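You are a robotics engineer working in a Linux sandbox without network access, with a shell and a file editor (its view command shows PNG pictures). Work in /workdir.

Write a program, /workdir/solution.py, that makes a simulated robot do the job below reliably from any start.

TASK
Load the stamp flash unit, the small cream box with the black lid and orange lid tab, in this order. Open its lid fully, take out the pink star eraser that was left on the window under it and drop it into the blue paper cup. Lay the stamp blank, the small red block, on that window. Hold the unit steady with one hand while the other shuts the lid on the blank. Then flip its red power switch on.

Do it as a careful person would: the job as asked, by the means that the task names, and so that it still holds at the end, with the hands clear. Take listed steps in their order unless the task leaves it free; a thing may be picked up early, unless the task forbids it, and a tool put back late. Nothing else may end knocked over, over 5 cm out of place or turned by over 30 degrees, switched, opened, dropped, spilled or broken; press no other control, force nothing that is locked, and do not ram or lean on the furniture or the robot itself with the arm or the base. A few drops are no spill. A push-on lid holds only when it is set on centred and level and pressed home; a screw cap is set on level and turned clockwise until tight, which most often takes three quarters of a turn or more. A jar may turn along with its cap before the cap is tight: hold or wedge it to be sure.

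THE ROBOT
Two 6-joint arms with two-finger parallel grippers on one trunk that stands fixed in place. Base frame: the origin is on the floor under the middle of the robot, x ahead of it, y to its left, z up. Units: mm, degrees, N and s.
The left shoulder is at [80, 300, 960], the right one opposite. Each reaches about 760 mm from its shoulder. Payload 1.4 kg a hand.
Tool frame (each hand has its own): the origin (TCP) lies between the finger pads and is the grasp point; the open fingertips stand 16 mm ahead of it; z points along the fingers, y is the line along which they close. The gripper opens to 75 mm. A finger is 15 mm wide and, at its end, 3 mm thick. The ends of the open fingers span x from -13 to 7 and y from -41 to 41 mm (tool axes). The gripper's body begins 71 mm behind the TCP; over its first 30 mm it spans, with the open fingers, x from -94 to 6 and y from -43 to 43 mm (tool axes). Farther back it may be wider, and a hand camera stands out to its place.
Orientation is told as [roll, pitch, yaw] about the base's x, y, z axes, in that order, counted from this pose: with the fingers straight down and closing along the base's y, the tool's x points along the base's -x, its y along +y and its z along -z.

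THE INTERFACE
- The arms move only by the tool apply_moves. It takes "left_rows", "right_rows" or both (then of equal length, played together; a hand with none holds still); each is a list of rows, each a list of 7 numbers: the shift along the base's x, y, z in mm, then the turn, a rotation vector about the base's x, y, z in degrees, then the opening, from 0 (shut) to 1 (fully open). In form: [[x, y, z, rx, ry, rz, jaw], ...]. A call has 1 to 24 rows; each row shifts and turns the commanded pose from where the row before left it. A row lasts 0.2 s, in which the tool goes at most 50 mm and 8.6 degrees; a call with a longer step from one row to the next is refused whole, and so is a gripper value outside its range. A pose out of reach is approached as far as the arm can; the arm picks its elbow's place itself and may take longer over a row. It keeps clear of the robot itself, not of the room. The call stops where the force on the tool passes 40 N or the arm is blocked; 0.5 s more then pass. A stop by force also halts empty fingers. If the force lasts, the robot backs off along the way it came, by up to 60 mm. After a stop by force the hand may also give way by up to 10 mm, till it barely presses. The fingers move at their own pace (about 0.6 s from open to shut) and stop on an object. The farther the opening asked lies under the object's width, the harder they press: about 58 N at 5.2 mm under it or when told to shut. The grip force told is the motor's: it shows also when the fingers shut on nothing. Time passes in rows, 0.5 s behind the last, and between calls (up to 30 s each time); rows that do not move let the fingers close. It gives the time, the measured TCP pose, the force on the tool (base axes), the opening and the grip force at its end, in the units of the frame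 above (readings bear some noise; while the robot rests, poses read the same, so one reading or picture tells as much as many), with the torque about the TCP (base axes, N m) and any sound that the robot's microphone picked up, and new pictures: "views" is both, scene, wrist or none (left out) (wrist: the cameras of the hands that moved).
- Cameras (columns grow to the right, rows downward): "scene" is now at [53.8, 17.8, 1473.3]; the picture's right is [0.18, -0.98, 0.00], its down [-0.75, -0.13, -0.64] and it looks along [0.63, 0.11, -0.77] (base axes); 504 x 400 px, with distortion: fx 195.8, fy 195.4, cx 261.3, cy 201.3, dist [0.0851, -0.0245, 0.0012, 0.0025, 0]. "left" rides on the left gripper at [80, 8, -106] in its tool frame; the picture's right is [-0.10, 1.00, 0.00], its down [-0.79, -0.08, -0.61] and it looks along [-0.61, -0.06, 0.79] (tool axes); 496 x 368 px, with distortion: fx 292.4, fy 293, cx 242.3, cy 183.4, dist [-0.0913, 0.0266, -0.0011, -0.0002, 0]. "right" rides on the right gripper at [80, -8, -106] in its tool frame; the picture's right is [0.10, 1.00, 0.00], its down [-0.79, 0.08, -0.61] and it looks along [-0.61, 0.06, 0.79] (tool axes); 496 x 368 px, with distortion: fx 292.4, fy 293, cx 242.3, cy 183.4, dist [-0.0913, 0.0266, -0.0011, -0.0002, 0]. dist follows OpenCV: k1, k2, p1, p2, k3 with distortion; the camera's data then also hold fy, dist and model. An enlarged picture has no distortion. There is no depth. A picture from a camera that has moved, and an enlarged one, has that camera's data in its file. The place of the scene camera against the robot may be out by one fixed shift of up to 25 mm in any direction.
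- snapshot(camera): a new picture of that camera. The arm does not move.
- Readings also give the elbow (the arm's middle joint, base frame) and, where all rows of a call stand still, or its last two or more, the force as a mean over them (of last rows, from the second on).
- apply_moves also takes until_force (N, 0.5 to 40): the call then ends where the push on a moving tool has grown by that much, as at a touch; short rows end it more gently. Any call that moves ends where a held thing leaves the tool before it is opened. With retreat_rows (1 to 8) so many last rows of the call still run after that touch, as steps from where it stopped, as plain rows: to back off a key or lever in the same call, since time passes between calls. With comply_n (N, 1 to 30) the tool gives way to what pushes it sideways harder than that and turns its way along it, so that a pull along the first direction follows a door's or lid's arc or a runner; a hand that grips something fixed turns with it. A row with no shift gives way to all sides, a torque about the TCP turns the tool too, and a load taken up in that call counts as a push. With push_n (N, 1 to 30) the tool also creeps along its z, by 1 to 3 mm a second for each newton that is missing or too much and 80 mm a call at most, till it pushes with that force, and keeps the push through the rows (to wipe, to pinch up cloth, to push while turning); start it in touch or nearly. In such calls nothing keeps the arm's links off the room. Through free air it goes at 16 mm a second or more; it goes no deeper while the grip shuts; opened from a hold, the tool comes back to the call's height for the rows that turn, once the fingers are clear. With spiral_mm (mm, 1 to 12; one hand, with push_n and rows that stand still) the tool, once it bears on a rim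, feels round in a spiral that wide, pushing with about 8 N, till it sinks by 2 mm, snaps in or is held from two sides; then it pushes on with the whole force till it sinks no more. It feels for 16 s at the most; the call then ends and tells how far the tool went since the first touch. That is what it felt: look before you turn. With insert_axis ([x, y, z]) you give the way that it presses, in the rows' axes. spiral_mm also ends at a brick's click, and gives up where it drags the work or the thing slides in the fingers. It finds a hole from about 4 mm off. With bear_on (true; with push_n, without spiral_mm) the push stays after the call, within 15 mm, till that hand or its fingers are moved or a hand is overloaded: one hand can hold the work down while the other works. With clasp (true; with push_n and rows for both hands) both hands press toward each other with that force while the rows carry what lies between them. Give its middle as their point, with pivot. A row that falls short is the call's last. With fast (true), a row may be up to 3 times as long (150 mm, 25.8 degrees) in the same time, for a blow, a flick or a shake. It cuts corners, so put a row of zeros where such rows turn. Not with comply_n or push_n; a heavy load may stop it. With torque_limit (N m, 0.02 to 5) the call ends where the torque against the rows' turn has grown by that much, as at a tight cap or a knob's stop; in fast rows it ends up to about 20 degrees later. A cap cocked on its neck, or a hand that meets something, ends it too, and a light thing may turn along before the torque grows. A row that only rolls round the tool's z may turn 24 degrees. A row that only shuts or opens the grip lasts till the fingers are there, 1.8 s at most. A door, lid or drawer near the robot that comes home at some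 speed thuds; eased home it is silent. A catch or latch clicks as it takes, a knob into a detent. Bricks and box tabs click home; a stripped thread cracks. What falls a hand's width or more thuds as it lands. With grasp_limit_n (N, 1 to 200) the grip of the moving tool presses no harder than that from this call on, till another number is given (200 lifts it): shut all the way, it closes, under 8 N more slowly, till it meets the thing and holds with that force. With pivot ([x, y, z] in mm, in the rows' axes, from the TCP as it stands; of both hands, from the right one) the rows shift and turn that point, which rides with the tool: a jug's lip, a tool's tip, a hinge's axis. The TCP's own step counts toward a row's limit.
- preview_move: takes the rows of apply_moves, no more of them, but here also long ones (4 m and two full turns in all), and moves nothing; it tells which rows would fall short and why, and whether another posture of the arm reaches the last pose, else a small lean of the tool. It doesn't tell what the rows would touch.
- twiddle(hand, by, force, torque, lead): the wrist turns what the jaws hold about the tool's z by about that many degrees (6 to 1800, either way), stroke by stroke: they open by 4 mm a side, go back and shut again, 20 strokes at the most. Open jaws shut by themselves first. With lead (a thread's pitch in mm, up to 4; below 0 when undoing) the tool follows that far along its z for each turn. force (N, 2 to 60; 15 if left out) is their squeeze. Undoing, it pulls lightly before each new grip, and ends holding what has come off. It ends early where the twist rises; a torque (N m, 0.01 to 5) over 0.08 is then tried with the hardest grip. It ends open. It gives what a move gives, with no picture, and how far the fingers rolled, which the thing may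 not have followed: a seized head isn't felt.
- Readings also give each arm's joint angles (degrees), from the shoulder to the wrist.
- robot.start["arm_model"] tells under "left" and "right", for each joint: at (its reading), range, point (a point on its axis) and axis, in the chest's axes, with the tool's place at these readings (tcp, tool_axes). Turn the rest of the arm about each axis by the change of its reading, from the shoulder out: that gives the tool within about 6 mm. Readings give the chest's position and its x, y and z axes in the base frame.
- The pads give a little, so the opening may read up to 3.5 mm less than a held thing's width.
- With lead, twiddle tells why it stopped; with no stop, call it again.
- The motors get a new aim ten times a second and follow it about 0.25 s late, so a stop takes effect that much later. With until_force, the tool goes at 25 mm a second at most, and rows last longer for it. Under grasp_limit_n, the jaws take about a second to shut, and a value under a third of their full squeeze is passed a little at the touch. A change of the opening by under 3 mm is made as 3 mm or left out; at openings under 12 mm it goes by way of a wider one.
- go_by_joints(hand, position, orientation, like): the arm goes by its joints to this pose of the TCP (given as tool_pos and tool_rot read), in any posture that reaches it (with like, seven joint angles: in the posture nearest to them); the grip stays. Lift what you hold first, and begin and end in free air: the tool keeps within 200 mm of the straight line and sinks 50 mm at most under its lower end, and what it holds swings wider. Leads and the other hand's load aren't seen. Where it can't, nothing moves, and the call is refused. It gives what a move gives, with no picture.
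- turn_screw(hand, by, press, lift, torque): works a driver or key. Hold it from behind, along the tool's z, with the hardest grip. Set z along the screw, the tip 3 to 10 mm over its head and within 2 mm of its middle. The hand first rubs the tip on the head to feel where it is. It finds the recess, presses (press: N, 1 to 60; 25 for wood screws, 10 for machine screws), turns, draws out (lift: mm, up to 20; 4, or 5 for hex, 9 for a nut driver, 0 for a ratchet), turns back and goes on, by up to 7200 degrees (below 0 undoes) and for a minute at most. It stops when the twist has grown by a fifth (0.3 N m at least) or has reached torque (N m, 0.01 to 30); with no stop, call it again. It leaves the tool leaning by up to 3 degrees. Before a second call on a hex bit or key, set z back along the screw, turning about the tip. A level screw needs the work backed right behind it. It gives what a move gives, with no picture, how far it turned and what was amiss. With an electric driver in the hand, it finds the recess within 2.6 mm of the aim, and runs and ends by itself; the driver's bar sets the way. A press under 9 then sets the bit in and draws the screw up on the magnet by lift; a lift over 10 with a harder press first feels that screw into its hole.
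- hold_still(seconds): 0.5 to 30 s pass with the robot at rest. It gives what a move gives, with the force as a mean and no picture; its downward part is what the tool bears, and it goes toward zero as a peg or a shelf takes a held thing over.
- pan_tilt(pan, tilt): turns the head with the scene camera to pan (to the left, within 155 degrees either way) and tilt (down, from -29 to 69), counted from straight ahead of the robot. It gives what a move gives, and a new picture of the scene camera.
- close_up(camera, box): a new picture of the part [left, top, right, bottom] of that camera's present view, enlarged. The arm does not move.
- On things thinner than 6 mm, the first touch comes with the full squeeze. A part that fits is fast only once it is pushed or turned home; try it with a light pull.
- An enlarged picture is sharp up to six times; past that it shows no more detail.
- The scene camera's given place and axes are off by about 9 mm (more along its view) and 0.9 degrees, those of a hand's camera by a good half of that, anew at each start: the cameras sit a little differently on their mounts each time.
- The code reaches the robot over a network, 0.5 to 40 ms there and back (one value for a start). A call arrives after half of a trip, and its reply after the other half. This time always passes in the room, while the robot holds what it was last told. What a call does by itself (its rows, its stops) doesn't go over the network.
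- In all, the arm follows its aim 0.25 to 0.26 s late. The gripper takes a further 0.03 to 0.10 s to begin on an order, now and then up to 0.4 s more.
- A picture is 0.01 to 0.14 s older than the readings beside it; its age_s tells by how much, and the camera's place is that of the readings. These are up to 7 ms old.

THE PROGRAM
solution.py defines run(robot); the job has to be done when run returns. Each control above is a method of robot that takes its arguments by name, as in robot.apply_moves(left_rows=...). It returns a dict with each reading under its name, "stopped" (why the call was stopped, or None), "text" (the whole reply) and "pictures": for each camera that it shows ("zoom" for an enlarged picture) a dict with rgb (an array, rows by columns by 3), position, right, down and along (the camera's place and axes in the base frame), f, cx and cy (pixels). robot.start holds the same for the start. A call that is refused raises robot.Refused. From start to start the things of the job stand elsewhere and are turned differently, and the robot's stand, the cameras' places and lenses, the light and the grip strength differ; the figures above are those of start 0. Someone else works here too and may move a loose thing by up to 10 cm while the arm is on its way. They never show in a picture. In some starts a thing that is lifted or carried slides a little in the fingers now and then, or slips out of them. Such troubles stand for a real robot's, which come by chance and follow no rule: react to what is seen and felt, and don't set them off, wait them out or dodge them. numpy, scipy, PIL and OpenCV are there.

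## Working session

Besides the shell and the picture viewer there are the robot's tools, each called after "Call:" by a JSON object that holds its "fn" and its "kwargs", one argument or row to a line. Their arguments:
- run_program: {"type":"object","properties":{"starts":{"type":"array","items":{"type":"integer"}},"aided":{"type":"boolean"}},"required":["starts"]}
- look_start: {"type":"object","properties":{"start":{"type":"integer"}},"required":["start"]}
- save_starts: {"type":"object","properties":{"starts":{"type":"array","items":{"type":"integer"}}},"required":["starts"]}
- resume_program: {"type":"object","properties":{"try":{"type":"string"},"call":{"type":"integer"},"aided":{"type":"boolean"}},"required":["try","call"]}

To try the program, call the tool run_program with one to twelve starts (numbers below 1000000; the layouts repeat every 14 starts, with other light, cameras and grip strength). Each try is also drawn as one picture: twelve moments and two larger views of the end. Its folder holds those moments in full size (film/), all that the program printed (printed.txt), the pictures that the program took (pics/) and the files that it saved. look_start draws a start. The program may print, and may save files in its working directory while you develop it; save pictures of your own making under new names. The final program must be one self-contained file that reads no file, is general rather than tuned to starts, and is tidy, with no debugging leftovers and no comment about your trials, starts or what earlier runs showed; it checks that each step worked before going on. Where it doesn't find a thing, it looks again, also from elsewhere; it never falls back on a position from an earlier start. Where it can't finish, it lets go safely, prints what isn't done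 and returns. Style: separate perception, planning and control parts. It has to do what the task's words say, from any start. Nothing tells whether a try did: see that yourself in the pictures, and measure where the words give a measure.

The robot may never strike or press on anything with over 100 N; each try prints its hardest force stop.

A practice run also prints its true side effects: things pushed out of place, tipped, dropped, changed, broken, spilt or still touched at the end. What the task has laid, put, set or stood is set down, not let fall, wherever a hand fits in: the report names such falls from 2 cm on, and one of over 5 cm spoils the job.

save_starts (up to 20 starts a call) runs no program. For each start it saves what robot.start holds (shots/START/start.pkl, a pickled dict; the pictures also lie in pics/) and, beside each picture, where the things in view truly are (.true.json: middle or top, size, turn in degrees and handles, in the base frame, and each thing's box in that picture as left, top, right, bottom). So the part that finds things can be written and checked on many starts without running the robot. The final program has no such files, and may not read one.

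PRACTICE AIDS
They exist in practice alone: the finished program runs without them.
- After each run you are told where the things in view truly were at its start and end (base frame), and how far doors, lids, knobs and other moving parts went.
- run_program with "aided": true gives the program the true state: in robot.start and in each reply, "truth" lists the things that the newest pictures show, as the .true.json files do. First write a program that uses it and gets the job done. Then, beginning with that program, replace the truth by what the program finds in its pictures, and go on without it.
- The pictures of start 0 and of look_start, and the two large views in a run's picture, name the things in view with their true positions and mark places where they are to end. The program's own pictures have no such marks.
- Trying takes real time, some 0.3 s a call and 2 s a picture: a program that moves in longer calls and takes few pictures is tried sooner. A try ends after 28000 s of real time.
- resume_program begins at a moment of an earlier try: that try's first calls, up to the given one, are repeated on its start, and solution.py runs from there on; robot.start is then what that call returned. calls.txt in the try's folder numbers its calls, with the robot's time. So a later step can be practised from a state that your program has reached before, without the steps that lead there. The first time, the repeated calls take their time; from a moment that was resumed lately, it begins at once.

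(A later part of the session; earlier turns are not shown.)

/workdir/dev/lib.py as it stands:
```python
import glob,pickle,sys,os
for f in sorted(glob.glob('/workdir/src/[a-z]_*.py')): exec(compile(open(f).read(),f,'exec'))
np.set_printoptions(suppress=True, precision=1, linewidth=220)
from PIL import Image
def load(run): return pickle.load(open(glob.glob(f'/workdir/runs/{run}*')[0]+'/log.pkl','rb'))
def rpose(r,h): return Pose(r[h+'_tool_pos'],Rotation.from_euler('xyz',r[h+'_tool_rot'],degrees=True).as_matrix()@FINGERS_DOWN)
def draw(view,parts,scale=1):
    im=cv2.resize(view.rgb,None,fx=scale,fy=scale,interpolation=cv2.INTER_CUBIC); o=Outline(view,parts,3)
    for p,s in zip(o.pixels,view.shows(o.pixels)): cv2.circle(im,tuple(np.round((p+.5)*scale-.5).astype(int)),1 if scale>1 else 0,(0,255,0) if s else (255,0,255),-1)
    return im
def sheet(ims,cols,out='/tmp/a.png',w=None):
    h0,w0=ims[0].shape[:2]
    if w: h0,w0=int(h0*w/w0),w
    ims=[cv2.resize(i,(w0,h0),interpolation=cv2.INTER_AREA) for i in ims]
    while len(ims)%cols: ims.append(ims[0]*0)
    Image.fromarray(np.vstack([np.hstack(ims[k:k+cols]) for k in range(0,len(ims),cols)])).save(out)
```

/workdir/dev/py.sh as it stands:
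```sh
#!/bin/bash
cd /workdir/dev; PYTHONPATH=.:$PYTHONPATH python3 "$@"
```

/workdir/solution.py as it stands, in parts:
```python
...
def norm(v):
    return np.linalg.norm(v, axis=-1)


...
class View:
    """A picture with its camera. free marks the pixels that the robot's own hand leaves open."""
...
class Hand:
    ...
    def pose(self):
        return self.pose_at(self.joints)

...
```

View /tmp/b.png

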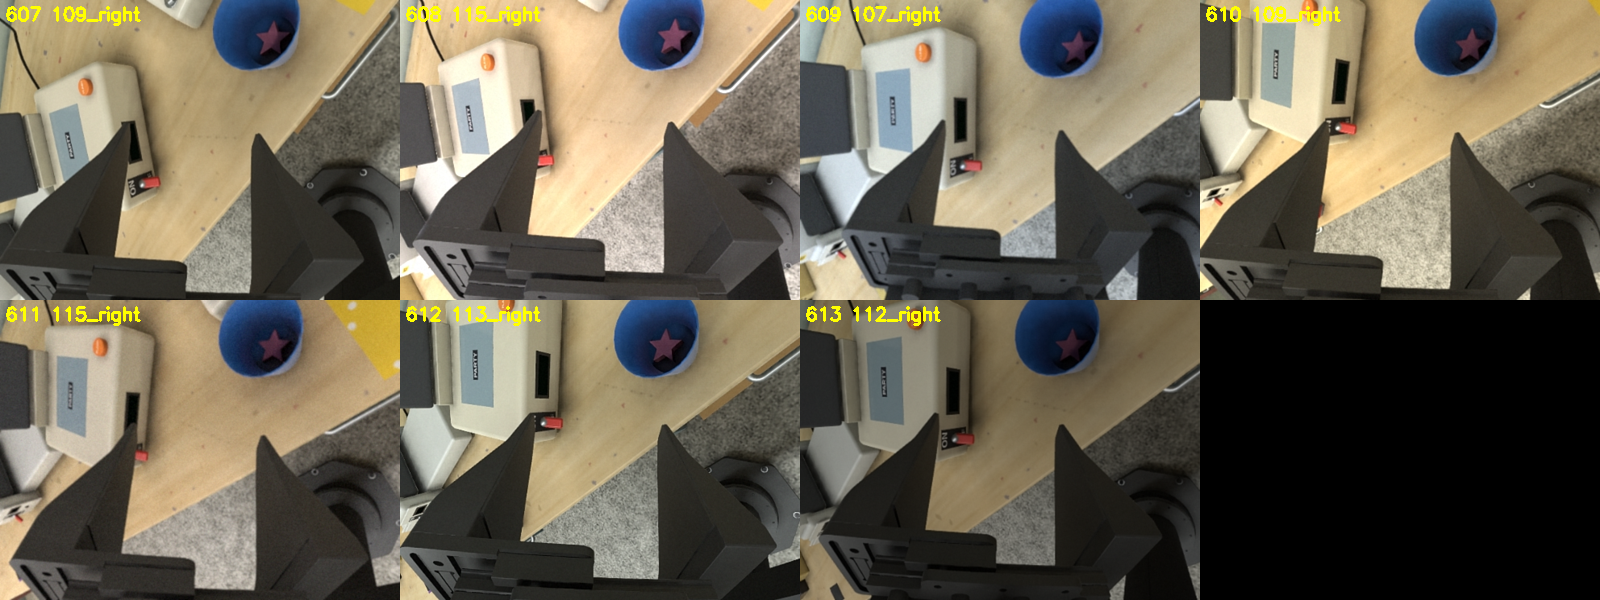

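View /tmp/a.png

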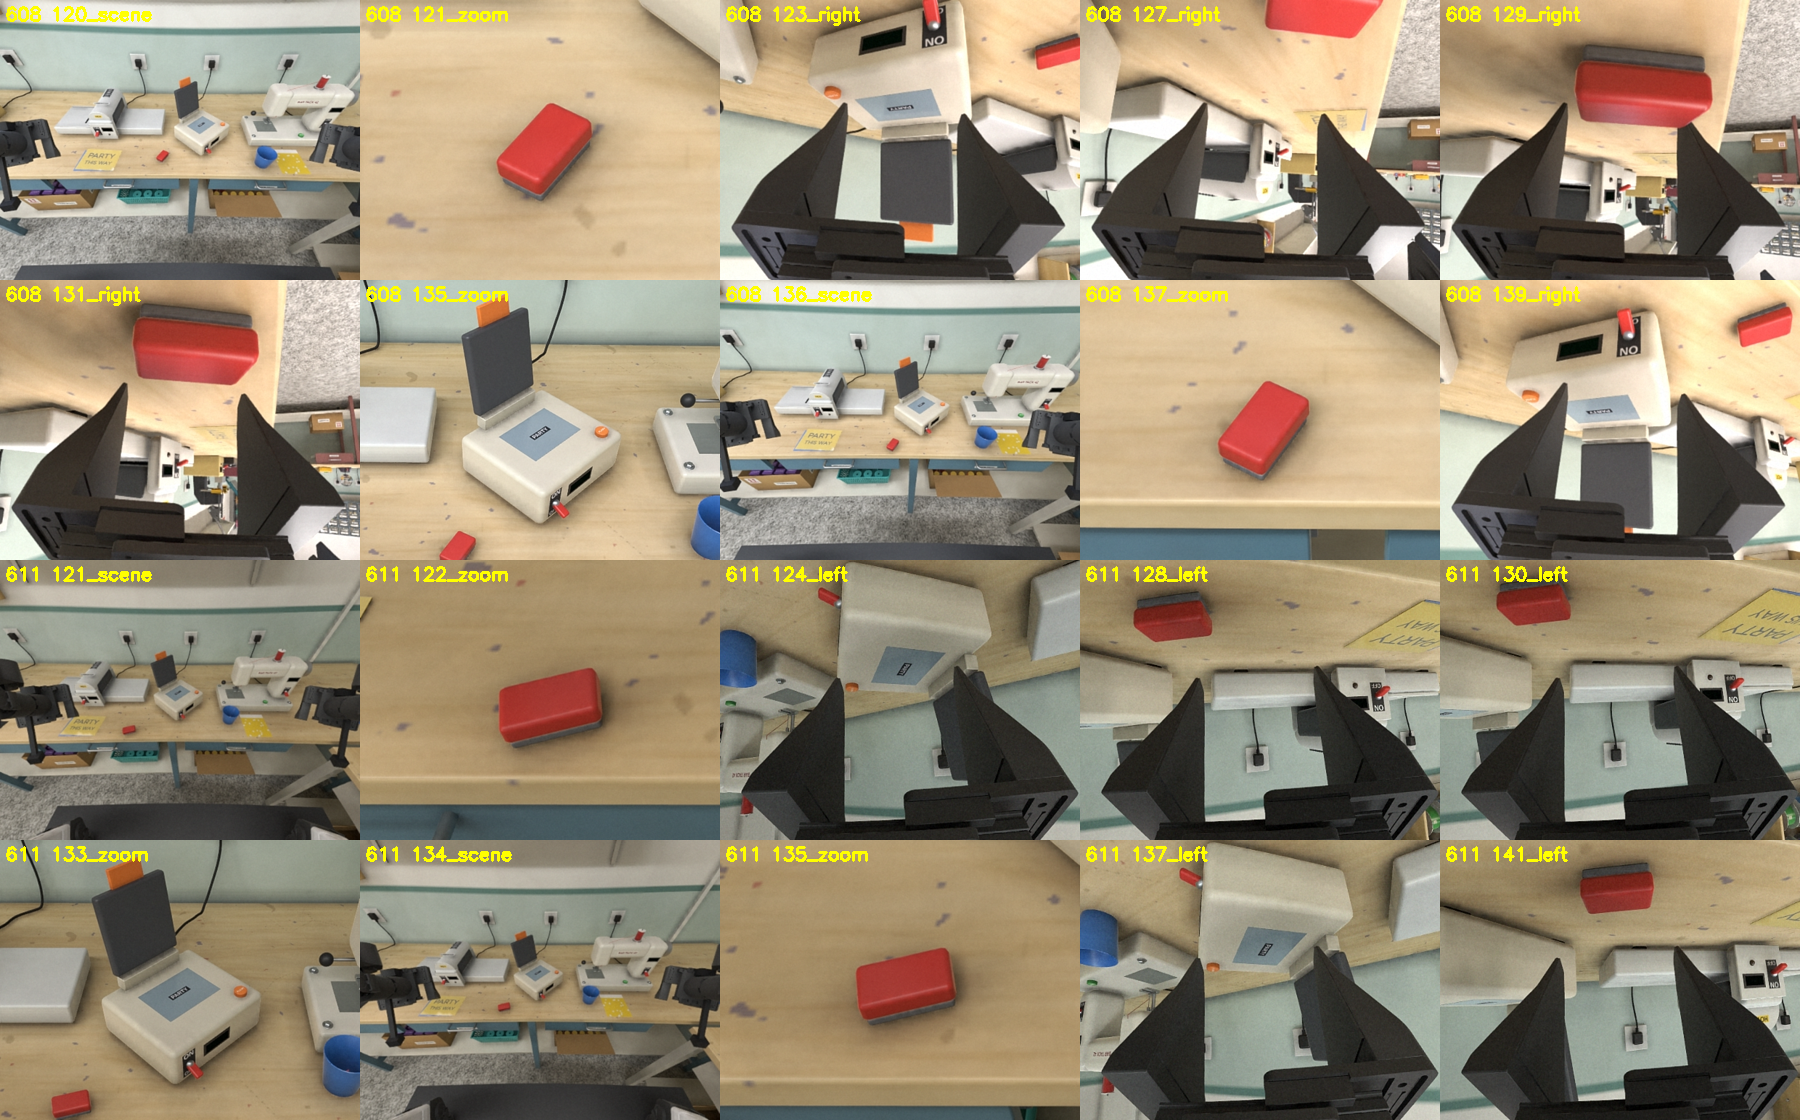

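View /tmp/c.png

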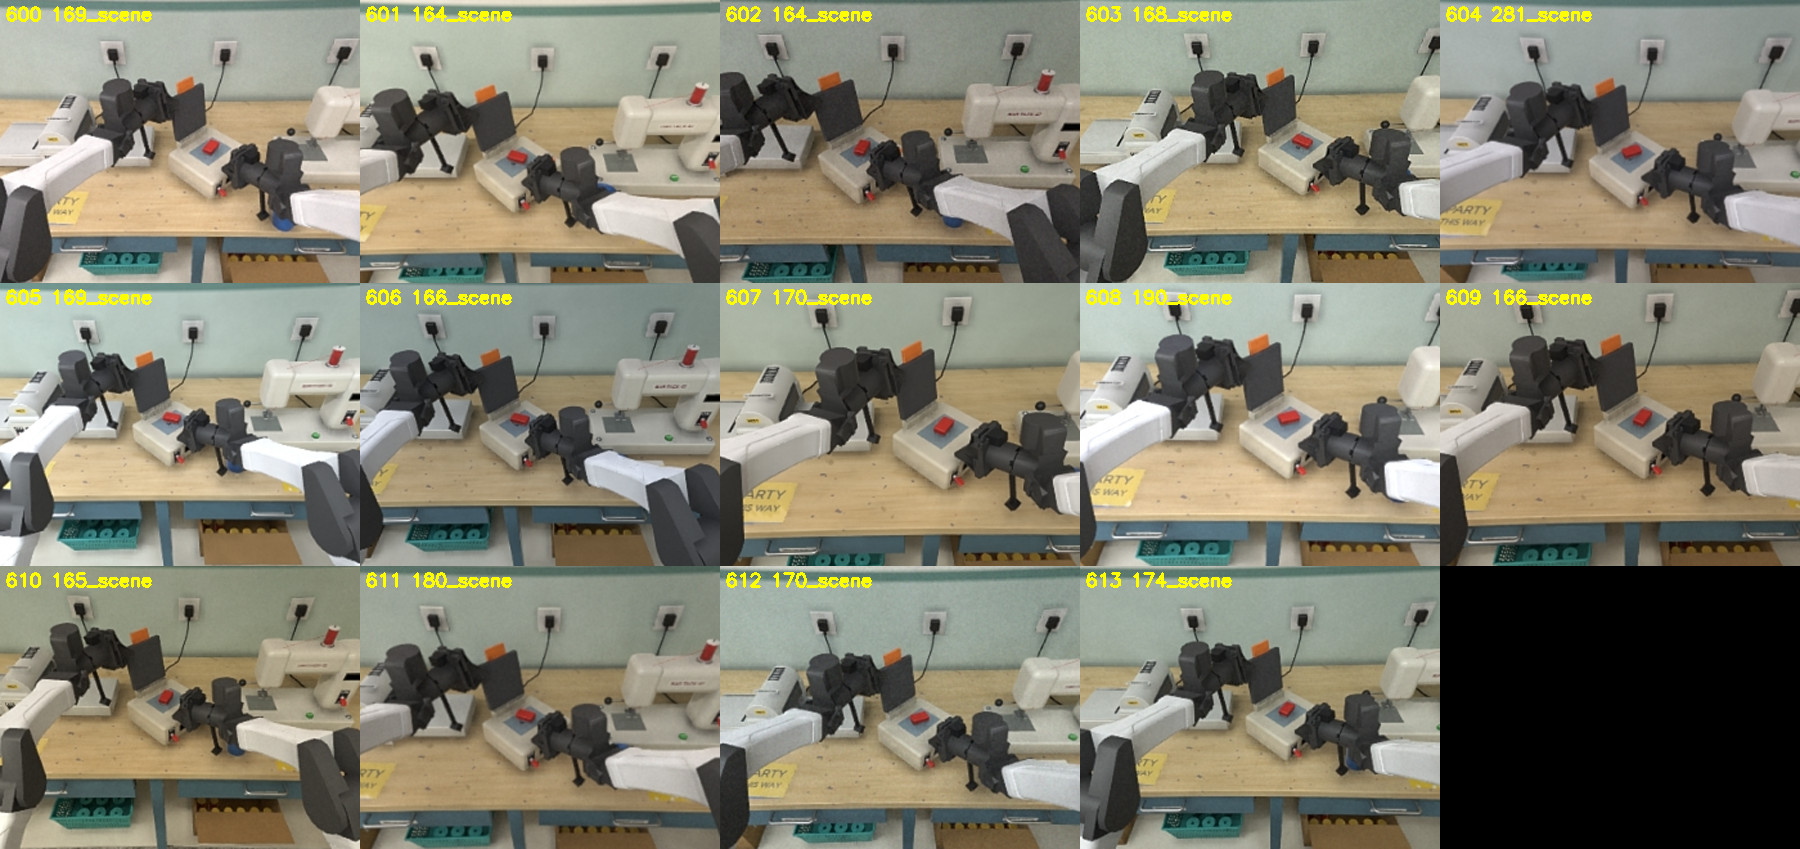

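```bash
cd /workdir && cat runs/049_start608/pics/127_right.json | head -c 600; echo; cat > /tmp/x.py <<'E'
from lib import *
import json
def view(run,n):
    p=glob.glob(f'/workdir/runs/{run}/pics/{n}')[0]
    d=json.load(open(p+'.json' if not p.endswith('.png') else p[:-4]+'.json')); d=d.get('camera',d) if 'position' not in d else d
    d['rgb']=np.array(Image.open(p).convert('RGB')); return View(d)
def blank(v,z):
    r=v.rgb.astype(float); m=((r[...,0]>2.2*r[...,1])&(r[...,0]>70)).astype(np.uint8)
    n,l,st,c=cv2.connectedComponentsWithStats(m); k=1+st[1:,4].argmax()
    ray=v.pose.R@np.r_[(c[k]-v.centre)/v.focal,1]; return v.pose.p+ray*(z-v.pose.p[2])/ray[2]
for run,a,b,z,hs in (('049_start608','121_zoom','137_zoom',898,('123_right','127_right','129_right','131_right')),('049_start611','122_zoom','135_zoom',898,('124_left','128_left','130_left')),('048_start604','161_zoom','236_zoom',978,())):
    A,B=blank(view(run,a+'.png'),z),blank(view(run,b+'.png'),z); print(run,A,B,'shift',round(norm(B-A)))
    for h in hs:
        v=view(run,h+'.png'); print('   ',h,'camera at',v.pose.p,'sees blank at',blank(v,z))
E
dev/py.sh /tmp/x.py; md5sum solution.py
```

```text
{"position": [458.3, -56.6, 979.5], "right": [-0.8806, 0.4679, -0.0749], "down": [-0.0237, 0.1145, 0.9932], "along": [0.4732, 0.8764, -0.0897], "f": 292.4, "cx": 242.3, "cy": 183.4, "fy": 293.0, "dist": [-0.0913, 0.0266, -0.0011, -0.0002, 0], "model": "radial", "age_s": 0.09}
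049_start608 [547.9 110.2 898. ] [498.8  61.4 898. ] shift 69
    123_right camera at [ 400.2 -204.1 1096.5] sees blank at [557.1 100.4 898. ]
    127_right camera at [458.3 -56.6 979.5] sees blank at [485.6  60.7 898. ]
    129_right camera at [445.6 -46.8 932.4] sees blank at [473.1  35.8 898. ]
    131_right camera at [444.2 -52.4 947.4] sees blank at [479.6  38.4 898. ]
049_start611 [449.5 272.9 898. ] [466.1 206.1 898. ] shift 69
    124_left camera at [ 363.1  181.1 1095.5] sees blank at [503.6  14.7 898. ]
    128_left camera at [284.8 233.3 976.4] sees blank at [431.6 211.5 898. ]
    130_left camera at [277.8 232.  994.5] sees blank at [434.2 209.3 898. ]
048_start604 [632.3 -29.5 978. ] [616.1 -79.9 978. ] shift 53
6b6ce84da393a0427e39a34d64a8ac1f  solution.py
```

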